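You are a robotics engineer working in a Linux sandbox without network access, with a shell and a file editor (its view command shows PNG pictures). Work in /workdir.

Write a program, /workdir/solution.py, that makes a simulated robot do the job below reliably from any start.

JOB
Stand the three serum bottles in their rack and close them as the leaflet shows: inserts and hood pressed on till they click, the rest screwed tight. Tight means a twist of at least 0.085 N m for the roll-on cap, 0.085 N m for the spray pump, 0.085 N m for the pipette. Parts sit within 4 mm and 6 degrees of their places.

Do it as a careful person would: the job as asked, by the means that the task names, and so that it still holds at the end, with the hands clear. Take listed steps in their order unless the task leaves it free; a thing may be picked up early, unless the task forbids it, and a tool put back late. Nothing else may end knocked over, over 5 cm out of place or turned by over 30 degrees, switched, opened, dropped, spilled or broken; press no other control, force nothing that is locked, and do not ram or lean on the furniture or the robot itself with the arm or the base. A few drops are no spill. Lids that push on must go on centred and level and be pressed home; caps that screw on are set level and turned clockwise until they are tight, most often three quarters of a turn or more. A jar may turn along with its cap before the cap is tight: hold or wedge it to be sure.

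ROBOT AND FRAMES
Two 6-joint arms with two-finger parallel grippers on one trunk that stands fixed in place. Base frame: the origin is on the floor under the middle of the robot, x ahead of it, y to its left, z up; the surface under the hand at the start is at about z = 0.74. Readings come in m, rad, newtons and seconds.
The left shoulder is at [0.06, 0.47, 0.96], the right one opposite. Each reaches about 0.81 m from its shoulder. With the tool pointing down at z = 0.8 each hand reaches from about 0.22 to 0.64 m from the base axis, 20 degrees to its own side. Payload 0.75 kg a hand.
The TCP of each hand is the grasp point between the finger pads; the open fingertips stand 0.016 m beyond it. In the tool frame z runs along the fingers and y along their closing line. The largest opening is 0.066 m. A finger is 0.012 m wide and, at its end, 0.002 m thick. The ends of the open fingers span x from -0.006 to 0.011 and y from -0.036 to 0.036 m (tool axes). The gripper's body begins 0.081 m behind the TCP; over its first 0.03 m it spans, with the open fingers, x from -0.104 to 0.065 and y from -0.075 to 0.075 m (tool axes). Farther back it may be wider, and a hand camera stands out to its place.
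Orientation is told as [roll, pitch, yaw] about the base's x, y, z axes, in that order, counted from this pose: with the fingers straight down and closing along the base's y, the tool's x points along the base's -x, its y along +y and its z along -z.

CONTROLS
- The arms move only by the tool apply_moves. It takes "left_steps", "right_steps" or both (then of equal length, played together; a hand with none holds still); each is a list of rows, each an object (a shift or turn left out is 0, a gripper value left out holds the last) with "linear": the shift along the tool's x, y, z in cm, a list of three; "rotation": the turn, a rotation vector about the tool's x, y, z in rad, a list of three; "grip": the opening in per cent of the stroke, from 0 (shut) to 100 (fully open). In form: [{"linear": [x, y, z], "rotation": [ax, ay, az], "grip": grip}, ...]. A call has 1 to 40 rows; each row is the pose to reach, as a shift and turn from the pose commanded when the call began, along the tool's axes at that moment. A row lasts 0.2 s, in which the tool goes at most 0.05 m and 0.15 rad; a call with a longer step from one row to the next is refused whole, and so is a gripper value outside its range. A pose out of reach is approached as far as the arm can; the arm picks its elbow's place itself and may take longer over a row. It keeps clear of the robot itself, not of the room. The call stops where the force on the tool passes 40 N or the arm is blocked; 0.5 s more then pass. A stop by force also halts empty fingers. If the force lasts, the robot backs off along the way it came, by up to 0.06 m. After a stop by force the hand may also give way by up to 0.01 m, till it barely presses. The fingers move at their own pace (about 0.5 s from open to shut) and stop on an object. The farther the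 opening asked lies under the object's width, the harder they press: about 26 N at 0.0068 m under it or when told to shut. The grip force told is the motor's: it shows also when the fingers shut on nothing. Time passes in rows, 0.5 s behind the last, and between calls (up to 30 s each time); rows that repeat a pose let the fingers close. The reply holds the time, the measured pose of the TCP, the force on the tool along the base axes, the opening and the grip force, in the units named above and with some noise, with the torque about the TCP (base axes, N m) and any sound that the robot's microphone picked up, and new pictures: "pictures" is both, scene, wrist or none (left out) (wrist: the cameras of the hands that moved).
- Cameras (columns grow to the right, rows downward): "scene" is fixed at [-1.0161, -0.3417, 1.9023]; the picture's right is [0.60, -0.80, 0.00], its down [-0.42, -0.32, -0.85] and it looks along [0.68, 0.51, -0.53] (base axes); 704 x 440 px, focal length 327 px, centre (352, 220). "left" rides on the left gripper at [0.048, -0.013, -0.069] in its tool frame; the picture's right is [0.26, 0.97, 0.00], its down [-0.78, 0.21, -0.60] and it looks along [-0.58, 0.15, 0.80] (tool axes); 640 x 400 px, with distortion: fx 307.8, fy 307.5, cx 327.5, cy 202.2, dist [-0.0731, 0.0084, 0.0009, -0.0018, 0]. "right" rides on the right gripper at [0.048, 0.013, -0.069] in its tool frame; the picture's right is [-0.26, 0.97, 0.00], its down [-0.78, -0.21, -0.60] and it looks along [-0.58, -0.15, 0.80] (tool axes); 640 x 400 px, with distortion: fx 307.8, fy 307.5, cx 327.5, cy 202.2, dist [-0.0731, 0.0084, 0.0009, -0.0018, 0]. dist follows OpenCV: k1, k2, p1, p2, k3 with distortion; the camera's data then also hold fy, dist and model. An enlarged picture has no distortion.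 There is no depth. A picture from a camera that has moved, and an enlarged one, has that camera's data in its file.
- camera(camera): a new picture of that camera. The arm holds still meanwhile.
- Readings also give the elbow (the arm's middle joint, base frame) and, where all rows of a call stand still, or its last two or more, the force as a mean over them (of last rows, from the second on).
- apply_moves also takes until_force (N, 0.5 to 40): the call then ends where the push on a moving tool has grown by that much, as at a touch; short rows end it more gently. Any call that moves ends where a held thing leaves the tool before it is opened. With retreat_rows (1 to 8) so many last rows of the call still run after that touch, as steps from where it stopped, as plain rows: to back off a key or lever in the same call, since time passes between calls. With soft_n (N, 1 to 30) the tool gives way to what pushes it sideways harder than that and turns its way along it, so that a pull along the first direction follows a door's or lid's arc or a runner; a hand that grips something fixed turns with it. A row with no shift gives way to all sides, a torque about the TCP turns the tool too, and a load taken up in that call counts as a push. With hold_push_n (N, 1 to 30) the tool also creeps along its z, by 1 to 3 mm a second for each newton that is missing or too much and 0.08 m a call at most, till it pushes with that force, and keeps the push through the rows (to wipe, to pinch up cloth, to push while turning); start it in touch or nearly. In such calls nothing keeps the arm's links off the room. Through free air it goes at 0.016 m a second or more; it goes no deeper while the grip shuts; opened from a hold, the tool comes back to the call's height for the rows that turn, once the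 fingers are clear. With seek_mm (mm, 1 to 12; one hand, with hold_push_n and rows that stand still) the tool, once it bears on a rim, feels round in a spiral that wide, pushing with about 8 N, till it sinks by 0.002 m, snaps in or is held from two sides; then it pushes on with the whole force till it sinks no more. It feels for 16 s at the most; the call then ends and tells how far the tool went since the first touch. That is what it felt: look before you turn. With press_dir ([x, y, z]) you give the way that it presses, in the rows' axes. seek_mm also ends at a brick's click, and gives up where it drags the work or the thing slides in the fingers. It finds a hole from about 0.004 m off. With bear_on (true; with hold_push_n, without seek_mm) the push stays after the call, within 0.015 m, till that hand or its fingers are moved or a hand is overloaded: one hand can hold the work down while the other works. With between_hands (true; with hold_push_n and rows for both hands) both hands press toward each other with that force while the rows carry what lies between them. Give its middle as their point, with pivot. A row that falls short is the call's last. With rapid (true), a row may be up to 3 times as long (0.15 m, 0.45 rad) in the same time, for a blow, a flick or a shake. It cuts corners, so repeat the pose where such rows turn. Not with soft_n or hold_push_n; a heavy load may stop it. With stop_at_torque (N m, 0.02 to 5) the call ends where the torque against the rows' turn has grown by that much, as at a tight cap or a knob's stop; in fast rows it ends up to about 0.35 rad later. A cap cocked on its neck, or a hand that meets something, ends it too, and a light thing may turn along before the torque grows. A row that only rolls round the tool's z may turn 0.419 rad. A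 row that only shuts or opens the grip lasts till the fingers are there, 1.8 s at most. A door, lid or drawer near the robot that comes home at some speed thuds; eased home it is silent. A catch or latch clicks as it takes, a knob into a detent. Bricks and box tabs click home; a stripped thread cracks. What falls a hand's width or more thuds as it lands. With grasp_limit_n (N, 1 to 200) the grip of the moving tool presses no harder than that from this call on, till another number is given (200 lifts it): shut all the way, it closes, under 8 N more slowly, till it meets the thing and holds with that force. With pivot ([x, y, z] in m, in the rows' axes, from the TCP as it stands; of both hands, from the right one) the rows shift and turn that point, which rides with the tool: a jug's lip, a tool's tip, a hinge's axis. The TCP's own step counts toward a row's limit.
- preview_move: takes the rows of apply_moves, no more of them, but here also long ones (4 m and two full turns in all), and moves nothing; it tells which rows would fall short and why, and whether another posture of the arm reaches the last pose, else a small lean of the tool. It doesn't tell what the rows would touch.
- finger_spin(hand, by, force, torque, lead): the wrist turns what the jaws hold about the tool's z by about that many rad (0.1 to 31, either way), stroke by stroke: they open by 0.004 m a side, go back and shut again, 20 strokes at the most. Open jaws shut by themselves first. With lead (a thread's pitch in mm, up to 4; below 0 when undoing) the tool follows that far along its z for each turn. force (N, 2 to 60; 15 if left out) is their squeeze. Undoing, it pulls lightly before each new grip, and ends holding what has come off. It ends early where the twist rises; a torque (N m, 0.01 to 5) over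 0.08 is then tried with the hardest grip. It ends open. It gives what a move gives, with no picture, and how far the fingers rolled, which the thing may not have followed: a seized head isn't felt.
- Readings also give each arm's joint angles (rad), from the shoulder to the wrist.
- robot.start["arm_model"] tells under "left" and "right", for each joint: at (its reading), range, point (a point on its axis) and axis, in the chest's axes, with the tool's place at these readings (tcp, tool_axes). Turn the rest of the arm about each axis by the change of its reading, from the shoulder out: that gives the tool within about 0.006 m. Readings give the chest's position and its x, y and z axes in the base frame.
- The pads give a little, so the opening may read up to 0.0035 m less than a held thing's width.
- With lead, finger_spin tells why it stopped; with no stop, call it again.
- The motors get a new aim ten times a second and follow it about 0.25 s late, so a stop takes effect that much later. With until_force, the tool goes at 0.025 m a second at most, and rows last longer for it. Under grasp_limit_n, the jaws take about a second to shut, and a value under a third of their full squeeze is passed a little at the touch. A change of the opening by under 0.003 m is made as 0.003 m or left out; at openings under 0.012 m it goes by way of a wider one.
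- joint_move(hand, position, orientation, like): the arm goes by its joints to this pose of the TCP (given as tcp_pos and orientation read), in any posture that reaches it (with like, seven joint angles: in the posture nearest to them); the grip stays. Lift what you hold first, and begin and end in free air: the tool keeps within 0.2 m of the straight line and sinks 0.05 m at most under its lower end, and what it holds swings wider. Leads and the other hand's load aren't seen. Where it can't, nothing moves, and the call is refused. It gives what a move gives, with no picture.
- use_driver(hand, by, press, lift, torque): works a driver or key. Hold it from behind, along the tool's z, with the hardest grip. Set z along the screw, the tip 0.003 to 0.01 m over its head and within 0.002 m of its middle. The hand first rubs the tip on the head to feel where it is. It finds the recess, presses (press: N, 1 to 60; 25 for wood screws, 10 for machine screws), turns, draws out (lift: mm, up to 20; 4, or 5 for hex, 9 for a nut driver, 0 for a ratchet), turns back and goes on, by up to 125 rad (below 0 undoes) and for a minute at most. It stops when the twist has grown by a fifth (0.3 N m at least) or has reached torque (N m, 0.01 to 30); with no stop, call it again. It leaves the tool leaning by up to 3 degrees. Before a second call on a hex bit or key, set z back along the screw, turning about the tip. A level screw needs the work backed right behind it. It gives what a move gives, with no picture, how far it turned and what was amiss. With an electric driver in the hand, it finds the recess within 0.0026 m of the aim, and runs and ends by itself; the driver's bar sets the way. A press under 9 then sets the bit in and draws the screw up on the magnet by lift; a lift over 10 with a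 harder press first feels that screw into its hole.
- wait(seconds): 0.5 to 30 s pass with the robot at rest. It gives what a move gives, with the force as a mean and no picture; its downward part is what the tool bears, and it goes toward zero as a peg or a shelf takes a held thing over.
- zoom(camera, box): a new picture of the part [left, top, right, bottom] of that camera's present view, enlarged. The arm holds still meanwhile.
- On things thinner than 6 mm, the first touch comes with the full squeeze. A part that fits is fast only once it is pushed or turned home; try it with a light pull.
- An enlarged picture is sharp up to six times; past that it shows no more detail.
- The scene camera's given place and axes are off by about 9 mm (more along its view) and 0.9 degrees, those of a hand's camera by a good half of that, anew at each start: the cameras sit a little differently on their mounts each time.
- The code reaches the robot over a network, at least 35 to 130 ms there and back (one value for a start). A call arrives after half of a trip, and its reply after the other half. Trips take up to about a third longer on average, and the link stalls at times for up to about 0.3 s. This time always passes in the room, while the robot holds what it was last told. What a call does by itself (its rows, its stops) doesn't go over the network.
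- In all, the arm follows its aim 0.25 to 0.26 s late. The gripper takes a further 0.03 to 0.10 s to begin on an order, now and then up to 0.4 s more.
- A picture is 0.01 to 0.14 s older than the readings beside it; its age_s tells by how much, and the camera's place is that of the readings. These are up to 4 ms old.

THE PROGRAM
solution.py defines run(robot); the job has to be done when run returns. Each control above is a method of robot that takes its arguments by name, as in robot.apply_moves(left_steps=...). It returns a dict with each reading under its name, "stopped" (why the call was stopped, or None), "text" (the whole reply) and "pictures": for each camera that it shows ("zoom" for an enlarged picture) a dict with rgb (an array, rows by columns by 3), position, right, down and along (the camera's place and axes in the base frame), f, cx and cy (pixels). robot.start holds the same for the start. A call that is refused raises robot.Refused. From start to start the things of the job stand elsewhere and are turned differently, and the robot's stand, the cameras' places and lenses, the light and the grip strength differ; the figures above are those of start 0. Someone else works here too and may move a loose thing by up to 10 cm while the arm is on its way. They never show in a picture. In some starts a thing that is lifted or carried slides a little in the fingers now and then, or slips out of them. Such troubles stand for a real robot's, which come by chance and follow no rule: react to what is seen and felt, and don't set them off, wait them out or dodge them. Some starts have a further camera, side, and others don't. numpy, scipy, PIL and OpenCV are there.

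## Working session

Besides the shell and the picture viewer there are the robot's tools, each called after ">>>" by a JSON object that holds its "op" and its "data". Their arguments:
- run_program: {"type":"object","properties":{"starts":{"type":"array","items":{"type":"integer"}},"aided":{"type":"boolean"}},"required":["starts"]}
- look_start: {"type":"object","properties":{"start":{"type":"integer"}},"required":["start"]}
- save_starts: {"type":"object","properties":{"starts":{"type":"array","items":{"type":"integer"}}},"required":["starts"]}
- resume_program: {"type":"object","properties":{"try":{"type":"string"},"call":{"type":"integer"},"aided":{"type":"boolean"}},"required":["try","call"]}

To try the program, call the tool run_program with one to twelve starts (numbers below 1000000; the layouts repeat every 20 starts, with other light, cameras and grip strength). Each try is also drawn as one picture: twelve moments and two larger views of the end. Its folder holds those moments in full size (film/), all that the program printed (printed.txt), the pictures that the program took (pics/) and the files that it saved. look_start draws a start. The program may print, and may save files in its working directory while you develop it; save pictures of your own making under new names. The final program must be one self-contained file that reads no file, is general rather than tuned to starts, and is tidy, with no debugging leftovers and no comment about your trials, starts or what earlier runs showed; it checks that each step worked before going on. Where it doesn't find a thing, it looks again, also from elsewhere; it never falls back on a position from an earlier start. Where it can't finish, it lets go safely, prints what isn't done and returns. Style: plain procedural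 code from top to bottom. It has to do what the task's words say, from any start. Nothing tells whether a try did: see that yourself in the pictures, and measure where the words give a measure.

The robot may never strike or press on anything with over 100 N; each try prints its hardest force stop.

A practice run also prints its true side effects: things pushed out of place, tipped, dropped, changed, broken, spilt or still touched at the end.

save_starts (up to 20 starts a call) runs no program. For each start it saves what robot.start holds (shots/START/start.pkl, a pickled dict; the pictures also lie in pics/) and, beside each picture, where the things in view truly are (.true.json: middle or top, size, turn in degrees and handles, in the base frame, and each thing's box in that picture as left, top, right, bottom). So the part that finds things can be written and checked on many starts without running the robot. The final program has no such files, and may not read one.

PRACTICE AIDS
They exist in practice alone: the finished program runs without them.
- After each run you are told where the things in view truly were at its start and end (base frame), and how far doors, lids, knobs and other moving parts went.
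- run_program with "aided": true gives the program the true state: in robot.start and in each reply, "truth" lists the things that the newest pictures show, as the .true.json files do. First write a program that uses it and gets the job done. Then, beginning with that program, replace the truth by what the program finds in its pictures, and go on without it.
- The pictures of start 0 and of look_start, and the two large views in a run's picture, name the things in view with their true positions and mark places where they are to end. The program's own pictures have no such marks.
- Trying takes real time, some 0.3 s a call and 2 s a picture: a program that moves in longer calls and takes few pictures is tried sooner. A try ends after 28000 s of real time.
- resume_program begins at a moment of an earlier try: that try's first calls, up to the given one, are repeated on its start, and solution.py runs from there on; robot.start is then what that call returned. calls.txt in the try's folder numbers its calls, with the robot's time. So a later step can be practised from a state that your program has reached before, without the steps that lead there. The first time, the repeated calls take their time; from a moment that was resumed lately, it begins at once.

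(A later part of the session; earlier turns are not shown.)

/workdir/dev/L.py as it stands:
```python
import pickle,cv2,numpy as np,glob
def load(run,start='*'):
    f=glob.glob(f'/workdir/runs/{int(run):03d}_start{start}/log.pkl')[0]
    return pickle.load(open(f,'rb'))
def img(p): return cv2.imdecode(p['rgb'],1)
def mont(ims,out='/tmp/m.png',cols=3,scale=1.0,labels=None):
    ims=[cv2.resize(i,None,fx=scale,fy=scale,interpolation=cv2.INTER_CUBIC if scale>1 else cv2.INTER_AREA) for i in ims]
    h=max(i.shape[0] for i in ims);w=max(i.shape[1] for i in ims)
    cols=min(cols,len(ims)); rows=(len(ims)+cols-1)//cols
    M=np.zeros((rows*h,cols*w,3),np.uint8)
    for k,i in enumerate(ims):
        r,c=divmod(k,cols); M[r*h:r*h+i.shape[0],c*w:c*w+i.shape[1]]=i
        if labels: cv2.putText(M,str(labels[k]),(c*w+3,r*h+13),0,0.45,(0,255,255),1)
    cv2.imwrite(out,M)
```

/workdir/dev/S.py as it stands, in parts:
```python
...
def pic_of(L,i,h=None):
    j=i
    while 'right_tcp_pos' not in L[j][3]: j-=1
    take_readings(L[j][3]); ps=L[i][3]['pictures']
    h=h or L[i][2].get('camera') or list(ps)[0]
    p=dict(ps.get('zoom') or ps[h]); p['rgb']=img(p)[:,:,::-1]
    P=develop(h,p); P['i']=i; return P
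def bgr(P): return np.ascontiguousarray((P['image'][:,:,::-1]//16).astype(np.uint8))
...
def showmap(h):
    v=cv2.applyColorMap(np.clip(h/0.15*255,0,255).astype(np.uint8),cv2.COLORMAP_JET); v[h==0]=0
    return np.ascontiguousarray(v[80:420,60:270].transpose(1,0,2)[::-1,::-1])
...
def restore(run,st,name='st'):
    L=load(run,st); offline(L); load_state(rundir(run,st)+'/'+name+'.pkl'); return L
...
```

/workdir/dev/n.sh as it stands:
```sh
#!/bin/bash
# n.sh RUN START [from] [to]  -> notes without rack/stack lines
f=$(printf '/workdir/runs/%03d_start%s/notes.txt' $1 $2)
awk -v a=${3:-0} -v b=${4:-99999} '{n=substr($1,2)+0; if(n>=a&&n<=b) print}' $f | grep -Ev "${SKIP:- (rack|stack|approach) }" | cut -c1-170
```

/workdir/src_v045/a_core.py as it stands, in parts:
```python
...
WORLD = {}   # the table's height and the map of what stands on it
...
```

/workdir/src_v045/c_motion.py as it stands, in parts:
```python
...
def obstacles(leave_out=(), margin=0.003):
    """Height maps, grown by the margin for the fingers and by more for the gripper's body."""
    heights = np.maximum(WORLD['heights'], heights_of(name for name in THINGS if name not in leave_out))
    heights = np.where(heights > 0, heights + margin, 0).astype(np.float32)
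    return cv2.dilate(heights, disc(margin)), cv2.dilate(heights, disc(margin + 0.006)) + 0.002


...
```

```bash
cd /workdir; cat src/g_steps.py
```

```text
# ------------------------------------------------------- where things belong

ORDER = ('rose', 'lemon', 'turmeric', 'roller', 'wiper', 'cap', 'pump', 'hood', 'pipette')
BOTTLE_OF = {'roller': 'lemon', 'cap': 'lemon', 'pump': 'rose', 'hood': 'rose', 'wiper': 'turmeric',
             'pipette': 'turmeric', **{name: name for name in BOTTLES}}
# Each part's height on its bottle when it is home, and how much higher it lies while it is loose (mm).
HOMES = {'roller': (64, 1.5), 'wiper': (63, 1.5), 'cap': (58, 6), 'pump': (12, 6), 'hood': (75.9, 1.5),
         'pipette': (12, 6), **{name: (0, 0) for name in BOTTLES}}
# How far above its home each thing is where it may catch on a rim, and last where it is safely in (mm).
ENTRIES = {'roller': (8, 5.5), 'wiper': (9, 6.5), 'cap': (29, 22, 9.5), 'pump': (60, 14.5, 9.5),
           'hood': (21.6, 6.8, 4.3), 'pipette': (64, 17.3, 9.5), **{name: (19, 14) for name in BOTTLES}}
HOVER = 0.014
SEARCH = [rot_z(a) @ [-r * MM, 0, 0] for r, count in ((0.3, 2), (1.1, 6), (0.3, 2), (2.1, 6))
          for a in np.radians([0, 60, -60, 180, 120, -120][:count])]


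def home(name):
    """The pose in which a thing is to end."""
    if name in BOTTLES:
        return THINGS['rack'] @ frame(place=(POCKET_X[name], 0, POCKET_FLOOR))
    return frame(THINGS['rack'][:3, :3], carry(THINGS[BOTTLE_OF[name]], UP * HOMES[name][0] * MM))


def stack(name):
    """The things that stand in the same pocket as this one is to, from the bottle up."""
    return [other for other in WORLD['placed'] if BOTTLE_OF[other] == BOTTLE_OF[name]]


def is_due(name):
    """Whether the pocket or the bottle is there that is to take a thing."""
    return BOTTLE_OF.get(name) in WORLD['placed'] + [name]


def over_home(name, place):
    """Whether this place lies over the pocket or the bottle that is ready to take a thing."""
    return is_due(name) and np.linalg.norm(place[:2] - home(name)[:2, 3]) < 0.02


def move_things(names, pose):
    """Gives the first of these things a new pose, and lets the others go along."""
    change = pose @ np.linalg.inv(THINGS[names[0]])
    for name in names:
        THINGS[name] = change @ THINGS[name]


def move_rack(pose):
    """Gives the rack a new pose, with each bottle in the middle of its pocket."""
    THINGS['rack'] = pose
    for name in BOTTLES:
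        if name in WORLD['placed']:
            move_things(stack(name), home(name))


def stack_edges(names, eye):
    """The edges of things that sit on one another, in the frame of the first."""
    shapes = [(SHAPES[name], inverse(THINGS[name]) @ THINGS[names[0]]) for name in names]
    edges = []
    for shape, back in shapes:
        points, runs = shape_edges(shape, carry(back, eye))
        points, runs = carry(inverse(back), points), runs @ back[:3, :3]
        for other, into in shapes:
            if into is not back:
                shows = ~hidden_by(other, carry(into, eye), carry(into, points))
                points, runs = points[shows], runs[shows]
        edges.append((points, runs))
    return np.vstack([points for points, _ in edges]), np.vstack([runs for _, runs in edges])


def levelled(pose):
    return frame(rot_z(heading(pose[:3, 0])), np.r_[pose[:2, 3], WORLD['table']])


def rack_shift(pose):
    """How far this pose puts the pockets from where they are known to be."""
    pockets = np.outer(list(POCKET_X.values()), [1, 0, 0])
    return np.linalg.norm((carry(pose, pockets) - carry(WORLD['rack'], pockets))[:, :2], axis=1).max()


def fit_rack(pictures, pose, spread, bold=()):
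    """Refines a pose of the rack, with all that stands in it; gives it and the share of edges met."""
    move_rack(pose)
    return fit_pose([(picture, camera_of(picture)) for picture in pictures], rack_edges, pose,
                    [spread, spread, 0.0008, 0, 0, 5 * spread], UP * RACK_HEIGHT, bold=bold,
                    screens=others('rack') + held_in(pictures))


def refit_rack(picture):
    """Measures the rack as this picture shows it; tells whether it did show, and near its known place."""
    pose, share = fit_rack([picture], WORLD['rack'], 0.0015)
    pushed, better = fit_rack([picture], WORLD['rack'], 0.01, (14, 7, 3))
    note('rack', share, gap(pose, WORLD['rack'])[[0, 1, 2, 5]] * 1000, better, rack_shift(pushed) * 1000)
    if better > max(share + 0.08, 0.55) and rack_shift(pushed) < 3 * MM:
        pose, share = pushed, better
    if share > 0.5:
        move_rack(pose)
    return share > max(0.5, better - 0.2)


def refit_stack(picture, names):
    """Measures the rack, and then a bottle in it with these parts; tells whether either showed."""
    seen = refit_rack(picture)
    if names:
        top = max(carry(THINGS[name], UP * SHAPES[name]['height'])[2] for name in names) - THINGS[names[0]][2, 3]
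        centre = UP * (top - 0.012)
        near = enlarge(picture, carry(THINGS[names[0]], centre), 0.028)
        pose, share = fit_pose([(near, camera_of(near))], lambda eye: stack_edges(names, eye), THINGS[names[0]],
                               [0.0015, 0.0015, 0.0007, 0, 0, 0.02], centre, bold=(3,), close=(1.4, 1, 0.7, 0.5),
                               slack=0, screens=others(*names) + held_in([near]))
        note('stack', share, (pose[:3, 3] - home(names[0])[:3, 3]) * 1000)
        if share > 0.55 and np.linalg.norm(pose[:3, 3] - home(names[0])[:3, 3]) < 0.004:
            move_things(stack(names[0]), pose)
            seen = True
    return seen


def locate_rack(hand):
    """Measures the rack anew from several sides, wherever it may have been pushed; tells whether it had been."""
    take_turn(hand)
    for distances in ((0.22, 0.3), (0.33, 0.45)):
        pictures = pictures_of(hand, WORLD['rack'][:3, 3], distances, 4)
        spotted = [levelled(pose) for pose, share in map(spot_rack, pictures) if share > 0.4]
        pose, share = max((fit_rack(pictures, start, 0.005, bold) for start in [WORLD['rack']] + spotted
                           for bold in ((), (6, 3))), key=lambda found: found[1])
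        note('anchor', hand, share, gap(pose, WORLD['rack'])[[0, 1, 2, 5]] * 1000, len(spotted), truth('rack'))
        moved = rack_shift(pose) > 1.5 * MM
        if share > 0.5:
            WORLD['rack'] = levelled(pose)
        move_rack(WORLD['rack'])
        if share > 0.5:
            return moved
    raise Trouble('the rack was not found')


# ----------------------------------------------------------------- planning

def ranked(options):
    return sorted((option for option in options if option[0] < np.inf), key=lambda option: option[0])


def stance_at_home(hand, name, hold, maps):
    return best_stance(hand, name, home(name), hold, maps, ENTRIES[name][0] * MM + HOVER)


def failures(name, hand, hold):
    """How often a thing would not go into its place when it was held like this."""
    return sum(tried[:2] == (name, hand) and angle(tried[2][:3, 2], hold[:3, 2]) < 0.2 for tried in WORLD['failed'])


def finishes_for(name, pose):
    """The hands and grasps that suit a thing resting like this and can put it home, with their strain."""
    maps = maps_without(name, *stack(name))
    return ranked((mark + 0.5 * failures(name, hand, hold) + stance_at_home(hand, name, hold, maps)[0], hand, hold)
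                  for hand in HANDS for mark, hold in grasps(name, pose, 65 if is_lying(pose) else 45))


def carriers_for(name, steepest=180):
    """The hands and grasps that can lift a thing where it is, with their strain."""
    maps = maps_without(name)
    return ranked((mark + best_stance(hand, name, THINGS[name], hold, maps, 0.03)[0], hand, hold)
                  for hand in HANDS for mark, hold in grasps(name, THINGS[name], steepest))


def best_plan(name, pose, finishes, maps):
    """The least strain with which a thing can go from this pose to its home, the hand and the grasp."""
    best = (np.inf, None, None)
    for cost, hand, hold in finishes:
        if cost < best[0]:
            cost += best_stance(hand, name, pose, hold, maps, 0.03)[0]
            best = min(best, (cost, hand, hold), key=lambda plan: plan[0])
    return best


def room_on_table(heights):
    """How far each cell of a height map lies from the nearest thing, or from the table's edge."""
    return cv2.distanceTransform(((heights == 0) & (WORLD['top'] > 0)).astype(np.uint8), cv2.DIST_L2, 3) * MAP_STEP


def best_relay(name, carriers, upright):
    """The best free place and turn in which to put a thing down, so that it can be taken anew from there.

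    carriers lists the (strain, hand, grasp) with which it can be brought. Gives the whole strain, the
    hand, the grasp and the pose.
    """
    chance, maps = WORLD['chance'], maps_without(name)
    room = room_on_table(maps[0][0])
    places = MAP_CELLS[(room > 0.025) & (np.abs(MAP_CELLS[..., 1] + 0.1) < 0.45)]
    turn = np.eye(3) if upright else LYING
    finishes = finishes_for(name, frame(turn))[:6] if is_due(name) else []
    best = (np.inf, None, None, None)
    for place in chance.permutation(places)[:400]:
        pose = resting(name, rot_z(chance.uniform(0, 2 * np.pi)) @ turn, *place)
        spare = room[cells_of(carry(pose, SOLIDS[name][::7]))].min()
        if spare < 0.015:
            continue
        from_rack = -depth_in(SHAPES['rack'], carry(inverse(THINGS['rack']), np.r_[place, WORLD['table'] + 0.01]))
        crowding = 20 * max(0.045 - spare, 0) + 20 * max(0.07 - from_rack, 0)
        cost = min(best_plan(name, pose, finishes, maps)[0], 8) + crowding
        for effort, hand, hold in carriers:
            if cost + effort / 2 < best[0]:
                whole = cost + (effort + best_stance(hand, name, pose, hold, maps, 0.03)[0]) / 2
                best = min(best, (whole, hand, hold, pose), key=lambda option: option[0])
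    return best


def shove_costs(name, shifts):
    """How badly a thing would lie after each of these growing shifts: in a tight spot, or far from the arms."""
    heights, points = obstacles((name,), 0)[0], carry(THINGS[name], SOLIDS[name][::5])
    cells = cells_of(points + shifts[..., None, :])
    rubs = np.mean(room_on_table(cv2.erode(heights, disc(0.003)))[cells] == 0, axis=-1)
    places = middle_of(name) + shifts
    far = np.min([np.linalg.norm((places - arm['shoulder'])[..., :2], axis=-1) for arm in ARM.values()], axis=0)
    costs = 20 * np.maximum(0.035 - room_on_table(heights)[cells].min(axis=-1), 0) + 8 * np.maximum(far - 0.52, 0)
    return np.where(np.maximum.accumulate(rubs, axis=-1) > rubs[..., :1] + 0.01, np.inf, costs)


def plan_shove(name):
    """A hand, the pose in which its shut fingers stand just behind a thing, and the shift that gets the thing clear."""
    fingers, around, with_it = finger_points(0), obstacles((name,)), obstacles()
    ways = np.array([rot_z(a)[:, 0] for a in np.radians(np.arange(0, 360, 10))])
    stances = list(product(HANDS, (0, 0.3, 0.55, 0.75, 0.9), (0, 0.3, -0.3, 0.55, -0.55), np.arange(-2, 3) * np.pi / 4))
    lengths, options = np.arange(0, 0.15, 0.01), []
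    for way, costs in zip(ways, shove_costs(name, ways[:, None] * lengths[:, None])):
        costs = np.where(lengths > 0.025, costs + 2 * lengths + WORLD['chance'].uniform(0, 0.15), np.inf)
        for hand, lean, sway, spin in stances if costs.min() < np.inf else []:
            outward = rot_z(heading(middle_of(name) - ARM[hand]['shoulder']))
            turn = outward @ rot(np.array([sway, -lean, 0])) @ rot_z(spin) @ TOOL_DOWN
            tool = frame(turn, np.r_[middle_of(name)[:2], WORLD['table'] + 0.007] - turn @ FINGERTIP)
            starts = [shifted(tool, -way * back) for back in np.arange(0.012, 0.085, 0.004)]
            start = starts[np.argmax(headroom(starts, with_it, fingers) > 0)]
            down = [shifted(start, UP * height) for height in (0, 0.02, 0.04)]
            if headroom(down, with_it, fingers).min() > 0 and all(reach(hand, pose, 0.03) is not None for pose in down):
                along = [shifted(start, way * (length + 0.006)) for length in lengths]
                free = (headroom(along, around, fingers) > 0) & [reach(hand, pose, 0.03) is not None for pose in along]
                whole = np.where(np.minimum.accumulate(free), costs, np.inf) + 0.15 * strain(hand, reach(hand, start))
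                options.append((whole.min() + 0.4 * abs(sway), hand, start, way * lengths[whole.argmin()]))
    if not ranked(options):
        raise Trouble('the %s can neither be taken nor pushed clear' % name)
    return ranked(options)[0][1:]


# ------------------------------------------------------- fetching and placing

def way_down(hand, wish):
    """A resting pose for the held thing and the tool's pose there: as wished if the grip allows, else at a free place.

    Where the thing has slid in the fingers, the nearest of the usual grasps stands in for the true one.
    """
    arm = ARM[hand]
    name, held, maps = arm['held'], inverse(arm['grip']), maps_without()
    choices = [(wish, wish[:3, :3], 0.3)] if wish is not None else []
    for place, turn, slack in choices + [(None, np.eye(3), 0.15)] * bool(arm['upright']) + [(None, LYING, np.pi)]:
        usual = [hold for _, hold in grasps(name, frame(turn))]
        usual.sort(key=lambda hold: angle(hold[:3, 2], held[:3, 2]))
        for hold in [held, backed_off(held, 0.005)] + usual[:4]:
            if angle(hold[:3, 2], held[:3, 2]) < slack:
                free = best_relay(name, [(0, hand, hold)], turn[2, 2] > 0.7)[3] if place is None else place
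                pose = None if free is None else best_stance(hand, name, free, hold, maps, 0.03)[1]
                if pose is not None:
                    return pose, pose @ hold
    raise Trouble('the %s cannot be put down as it is held' % name)


def lay_down(hand, wish=None):
    """Lowers the held thing till it or the fingers touch the table, and lets go of it."""
    arm = ARM[hand]
    name, (pose, tool) = arm['held'], way_down(hand, wish)
    aim = tool @ arm['grip']

    def tool_at(height):
        goal = aim @ inverse(arm['grip'])
        return shifted(goal, UP * (WORLD['table'] + height - carry(goal, hand_points(hand))[:, 2].min()))

    travel(hand, reach(hand, tool_at(0.03)))
    try:
        measure_held(hand, look(hand))
    except Trouble:
        if not arm['held']:
            raise
    slide(hand, tool_at(0.008))
    lower(hand, tool_at(-0.003), 1)
    THINGS[name] = resting(name, pose[:3, :3], *middle_of(name, true_tool(hand) @ arm['grip'])[:2])
    let_go(hand)


def relay(name, upright, limit=np.inf):
    """Puts a thing down where it is easier to take, if the strain stays under the limit; tells whether it did."""
    whole, hand, hold, place = best_relay(name, carriers_for(name, 65 if upright else 180)[:8], upright)
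    note('relay', name, whole, hand, place)
    if whole < limit:
        pick(hand, name, hold)
        lay_down(hand, place)
    return whole < limit


def clear_beside(name):
    """Takes away a loose thing that keeps the fingers from this one; tells whether it did."""
    for other in neighbours(name):
        pose = THINGS.pop(other)
        helps = carriers_for(name)
        THINGS[other] = pose
        if helps and relay(other, pose[2, 2] > 0.7):
            return True
    return False


def shove(name):
    """Slides a thing with the shut fingers to where it is easier to take."""
    hand, start, shift = plan_shove(name)
    note('shove', name, hand, start, shift * 1000, np.degrees(angle(start[:3, 2], -UP)), truth(name))
    take_turn(hand)
    set_fingers(hand, 0)
    travel(hand, reach(hand, shifted(start, UP * 0.04)))
    slide(hand, start)
    THINGS[name] = shifted(THINGS[name], shift)
    slide(hand, shifted(start, shift + unit(shift) * 0.006), step=0.004)
    slide(hand, shifted(start, shift))
    slide(hand, shifted(start, shift + UP * 0.04))
    set_fingers(hand, STROKE)


def fetch(name):
    """Takes a thing so that it can go to its home, putting it down on the way if need be; gives the hand.

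    A fallen bottle is first stood up. One whose sides no hand can face is moved by its round neck.
    What cannot be taken at all is freed of its neighbours or pushed into the open.
    """
    for relays in range(6):
        if 'neck' in THINGS:
            forget('neck')
        if 'neck' in WORLD['last_seen']:
            WORLD['last_seen'][name] = WORLD['last_seen'].pop('neck')
        if locate(name):
            for other in neighbours(name):   # it may have knocked against them
                locate(other)
        pose = THINGS[name]
        if name in BOTTLES and is_lying(pose) and relay(name, True):
            continue
        cost, hand, hold = best_plan(name, pose, finishes_for(name, pose), maps_without(name))
        note('direct', name, cost, hand, hold is not None and np.degrees(np.arctan2(-hold[0, 2], -hold[2, 2])))
        awkward = cost > (2.6 if is_lying(pose) else 1.7) + 1.3 * relays
        if awkward and relay(name, pose[2, 2] > 0.7, cost - 0.4):
            continue
        if hand is not None:
            pick(hand, name, hold)
            return hand
        if name in BOTTLES and not is_lying(pose):
            THINGS['neck'] = THINGS.pop(name)
            if relay('neck', True):
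                continue
            THINGS[name] = THINGS.pop('neck')
        if not clear_beside(name):
            shove(name)
    raise Trouble('the %s cannot be taken in a way that suits' % name)


def make_way():
    """Moves aside the parts that could no longer be taken once the bottles stand in the rack."""
    for count, name in enumerate(ORDER):
        if name in THINGS and count:
            now = dict(THINGS)
            for earlier in ORDER[:count]:
                THINGS[earlier] = home(earlier)
            later = carriers_for(name)
            THINGS.clear()
            THINGS.update(now)
            if not later and carriers_for(name):
                locate(name)
                relay(name, THINGS[name][2, 2] > 0.7)


def set_on(hand):
    """Lets the held thing into its place, feeling about where it catches on a rim, and lets go of it."""
    arm = ARM[hand]
    name = arm['held']
    *entries, inside = np.array(ENTRIES[name]) * MM

    def tool_at(height, offset=0):
        return shifted(home(name) @ spin, UP * height + offset) @ inverse(arm['grip'])

    def measure():
        picture = look(hand)
        measure_held(hand, picture)
        change = arm['hold'] @ arm['grip']
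        centre = UP * HOLDS[name][0] * MM
        if np.linalg.norm(carry(change, centre) - centre) > 8 * MM or angle(change[:3, 2], UP) > 0.33:
            raise Trouble('the %s has slid too far in the fingers' % name)
        return refit_stack(picture, stack(name))

    for confirmed in (False, True):
        _, pose = stance_at_home(hand, name, inverse(arm['grip']), maps_without(*stack(name)))
        if pose is None:
            raise Trouble('the %s cannot be put in its place as it is held' % name)
        spin = inverse(home(name)) @ pose
        travel(hand, reach(hand, tool_at(entries[0] + HOVER)))
        if measure() or confirmed:
            break
        locate_rack(hand)
    LINK['heard'] = ''
    for entry, end in zip(entries, [height + 0.005 for height in entries[1:]] + [0]):
        for offset in SEARCH:
            slide(hand, tool_at(entry + 0.005, offset))
            measure()
            settle(hand, tool_at(entry + 0.002, offset), carry(arm['grip'], UP * (entries[0] - entry)))
            left = end + lower(hand, tool_at(end, offset), 2)
            note('left', name, entry * 1000, offset[:2] * 1000, left * 1000, truth(name), truth(BOTTLE_OF[name]))
            if inside / 2 < left < inside and not end and name in BOTTLES:
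                measure_held(hand, look(hand))
                left = (true_tool(hand) @ arm['grip'])[2, 3] - home(name)[2, 3]
            if left < max(end + 0.002, inside):
                break
        else:
            WORLD['failed'].append((name, hand, arm['hold']))
            slide(hand, tool_at(entries[0] + HOVER))
            raise Trouble('the %s does not go into its place' % name)
    THINGS[name] = shifted(home(name), UP * left)
    WORLD['placed'].append(name)
    let_go(hand)


def check_seat(hand, name):
    """Measures from two sides how a thing sits in its place, and gives its height above its home.

    One that is not in, and has not been made fast, counts as loose again.
    """
    shape, loose = SHAPES[name], HOMES[name][1] * MM
    sunk = 0.03 if name in BOTTLES else BOTTLE['height'] - HOMES[name][0] * MM
    target = carry(THINGS[name], UP * (shape['height'] - 0.012))
    heights, best = [], (THINGS[name], 0)
    for q in [None] + most_varied(hand, viewpoints(hand, target, (0.13, 0.2), 0.015, 0.9), 4,
                                  lambda q: unit(true_camera(hand, q)[:3, 3] - target)):
        if q is not None:
            travel(hand, q)
        picture = look(hand)
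        refit_rack(picture)
        near = enlarge(picture, target, 0.034)
        starts = [shifted(home(name), UP * height) for height in {0, loose, *np.array(ENTRIES[name][-2:]) * MM}]
        pose, share = max((fit_pose([(near, camera_of(near))], lambda eye: shape_edges(shape, eye), start,
                                    [0.0015, 0.0015, 0.003, 0.03, 0.03, 0.03 * (name in BOTTLES)], shape['middle'],
                                    bold=(3,), close=(1.8, 1.2, 0.8, 0.5), screens=others(name)) for start in starts),
                          key=lambda found: found[1])
        miss, tilt = middle_of(name, pose) - middle_of(name, home(name)), angle(pose[:3, 2], UP)
        match = colour_match(name, pose, picture, sunk) or 0
        note('seat', name, share, match, miss * 1000, np.degrees(tilt), truth(name))
        if share > 0.65 and match > 0.6:
            best = max(best, (pose, share), key=lambda found: found[1])
            if np.hypot(*miss[:2]) < 3.3 * MM and -3.5 * MM < miss[2] < loose + 3 * MM and tilt < 0.09:
                heights.append(miss[2])
        if len(heights) == 2:
            THINGS[name] = shifted(home(name), UP * np.clip(np.mean(heights), 0, loose))
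            return np.mean(heights)
    if not locate_rack(hand) and name not in WORLD['screwed'] and 'snap' not in LINK['heard']:
        WORLD['placed'].remove(name)
        THINGS[name] = best[0]
    raise Trouble('the %s does not sit in its place' % name)
```

```bash
cd /workdir/dev; cat > /tmp/v1.py <<'E'
from S import *
L=load(45,157)
restore(45,157,'st_rose_361')
ims=[bgr(pic_of(L,i)) for i in (355,357)]
m=showmap(obstacles()[0])
print(WORLD['ends'], m.shape)
sc=cv2.imread(sorted(glob.glob('/workdir/runs/045_start157/film/*.png'))[3])
print(sc.shape)
top=np.hstack(ims)
m=cv2.resize(m,(640,400),interpolation=cv2.INTER_NEAREST)
sc=cv2.resize(sc,(640,400))
cv2.imwrite('/tmp/a.png',np.vstack([top,np.hstack([m,sc])]))
for t in L[0][3].get('truth') or []: print(t)
E
cp /tmp/v1.py v1.py; python3 v1.py | cut -c1-220
```

```text
[-0.63  0.8 ] (210, 340, 3)
(400, 640, 3)
{'name': 'bottle rack', 'centre': [0.498, -0.195, 0.757], 'size': [0.19, 0.076, 0.034], 'yaw': -180.0, 'tilt': 0, 'foot_top_z': [0.74, 0.774]}
{'name': 'lemon serum bottle', 'centre': [0.536, -0.1, 0.776], 'size': [0.032, 0.032, 0.072], 'yaw': 70.0, 'tilt': 0, 'foot_top_z': [0.74, 0.812]}
{'name': 'rose serum bottle', 'centre': [0.434, -0.078, 0.776], 'size': [0.032, 0.032, 0.072], 'yaw': 113.0, 'tilt': 0, 'foot_top_z': [0.74, 0.812]}
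{'name': 'turmeric serum bottle', 'centre': [0.315, -0.174, 0.776], 'size': [0.032, 0.032, 0.072], 'yaw': -17.0, 'tilt': 0, 'foot_top_z': [0.74, 0.812]}
{'name': 'roller ball', 'centre': [0.313, -0.098, 0.749], 'size': [0.017, 0.017, 0.023], 'yaw': -145.0, 'tilt': 90, 'foot_top_z': [0.74, 0.757]}
{'name': 'roll-on cap', 'centre': [0.427, -0.45, 0.753], 'size': [0.025, 0.025, 0.034], 'yaw': 115.0, 'tilt': 90, 'foot_top_z': [0.74, 0.765]}
{'name': 'spray pump', 'centre': [0.34, -0.239, 0.753], 'size': [0.025, 0.025, 0.086], 'yaw': 169.0, 'tilt': 90, 'foot_top_z': [0.74, 0.765]}
{'name': 'pump hood', 'centre': [0.439, 0.013, 0.753], 'size': [0.023, 0.023, 0.026], 'yaw': -54.0, 'tilt': 0, 'foot_top_z': [0.74, 0.767]}
{'name': 'neck wiper', 'centre': [0.291, 0.05, 0.746], 'size': [0.018, 0.018, 0.013], 'yaw': -169.0, 'tilt': 0, 'foot_top_z': [0.74, 0.753]}
{'name': 'pipette', 'centre': [0.516, -0.015, 0.753], 'size': [0.025, 0.025, 0.094], 'yaw': 93.0, 'tilt': 90, 'foot_top_z': [0.74, 0.765]}
{'name': 'pipette block', 'centre': [0.46, -0.34, 0.766], 'size': [0.044, 0.13, 0.052], 'yaw': -90.0, 'tilt': 0, 'foot_top_z': [0.74, 0.792]}
{'name': 'honey pot', 'centre': [0.35, 0.165, 0.766], 'size': [0.044, 0.044, 0.052], 'yaw': -90.0, 'tilt': 0, 'foot_top_z': [0.74, 0.792]}
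{'name': 'flour pot', 'centre': [0.44, 0.165, 0.763], 'size': [0.04, 0.04, 0.046], 'yaw': -90.0, 'tilt': 0, 'foot_top_z': [0.74, 0.786]}
{'name': 'juice beaker', 'centre': [0.35, 0.245, 0.765], 'size': [0.054, 0.054, 0.05], 'yaw': -90.0, 'tilt': 0, 'foot_top_z': [0.74, 0.79]}
{'name': 'cork stopper', 'centre': [0.525, 0.165, 0.75], 'size': [0.04, 0.04, 0.021], 'yaw': -90.0, 'tilt': 0, 'foot_top_z': [0.74, 0.761]}
{'name': 'strainer', 'centre': [0.45, 0.245, 0.75], 'size': [0.058, 0.058, 0.02], 'yaw': -90.0, 'tilt': 0, 'foot_top_z': [0.74, 0.76]}
```

View /tmp/a.png

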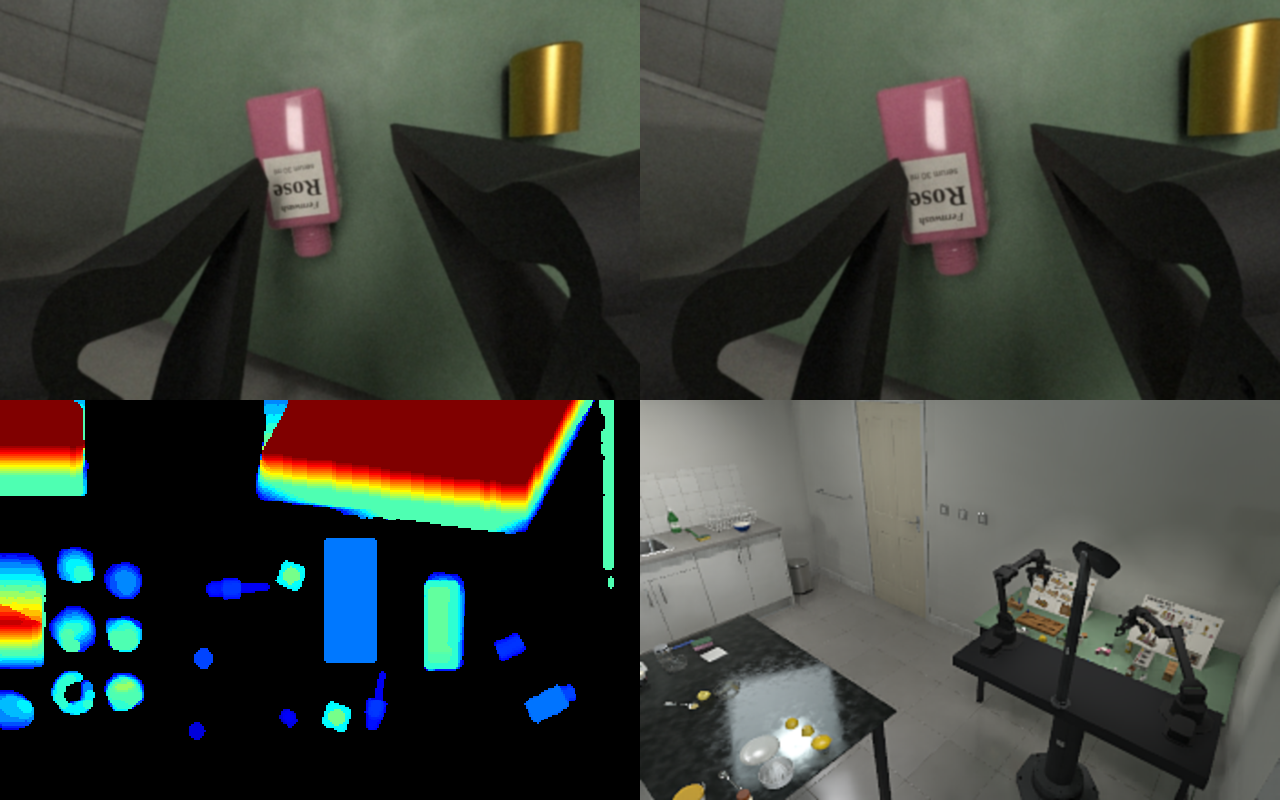

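```bash
cd /workdir/dev; SKIP='zzzz' ./n.sh 45 160 300 400 | head -70
```

```text
#313 find rose 1 1.18 [472.0,-491.8,756.7] ros@[513,-496,756] y170 t90
#322 inspect rose 0.88 1.00 [471.8,-490.7,757.6] [1.0,-0.2,-0.0] ros@[513,-496,756] y170 t90
#322 relay rose 1.71 right [432.0,-399.0,739.5]
#325 approach rose 0.84 [472.7,-491.4,756.8]
#327 approach rose 0.81 [471.6,-491.2,756.8]
#333 held rose 31.2 0.93 [-0.9,-0.4,1.1,41.3]
#337 held rose 31.2 0.95 [-0.4,0.1,0.6,-16.5]
#353 inspect rose 0.86 1.00 [432.0,-397.4,739.5] [-0.0,0.0,1.0] ros@[437,-396,776] y120 t0
#353 direct rose 0.61 right -9.0
#356 approach rose 0.75 [431.3,-398.3,740.0]
#358 approach rose 0.65 [432.3,-397.8,739.4]
#366 held rose 31.2 0.92 [1.0,0.1,-0.7,-11.7]
#369 held rose 31.2 0.86 [0.5,-0.1,5.0,13.7]
#369 rack 0.20 [-0.1,-0.8,-0.1,4.0] 0.20 1.83
#378 anchor right 0.83 [54.9,-10.5,0.1,12.9] 2 rac@[649,-208,757] y149 t0
#378 TROUBLE the rose cannot be put in its place as it is held 
#383 held rose 31.2 0.77 [1.8,-0.0,5.1,-44.2]
#390 STEP rose
#400 inspect rose 0.82 1.00 [507.1,-107.2,740.0] [-0.0,0.0,1.0] ros@[509,-105,776] y131 t0
#400 direct rose 1.25 right -24.0
```

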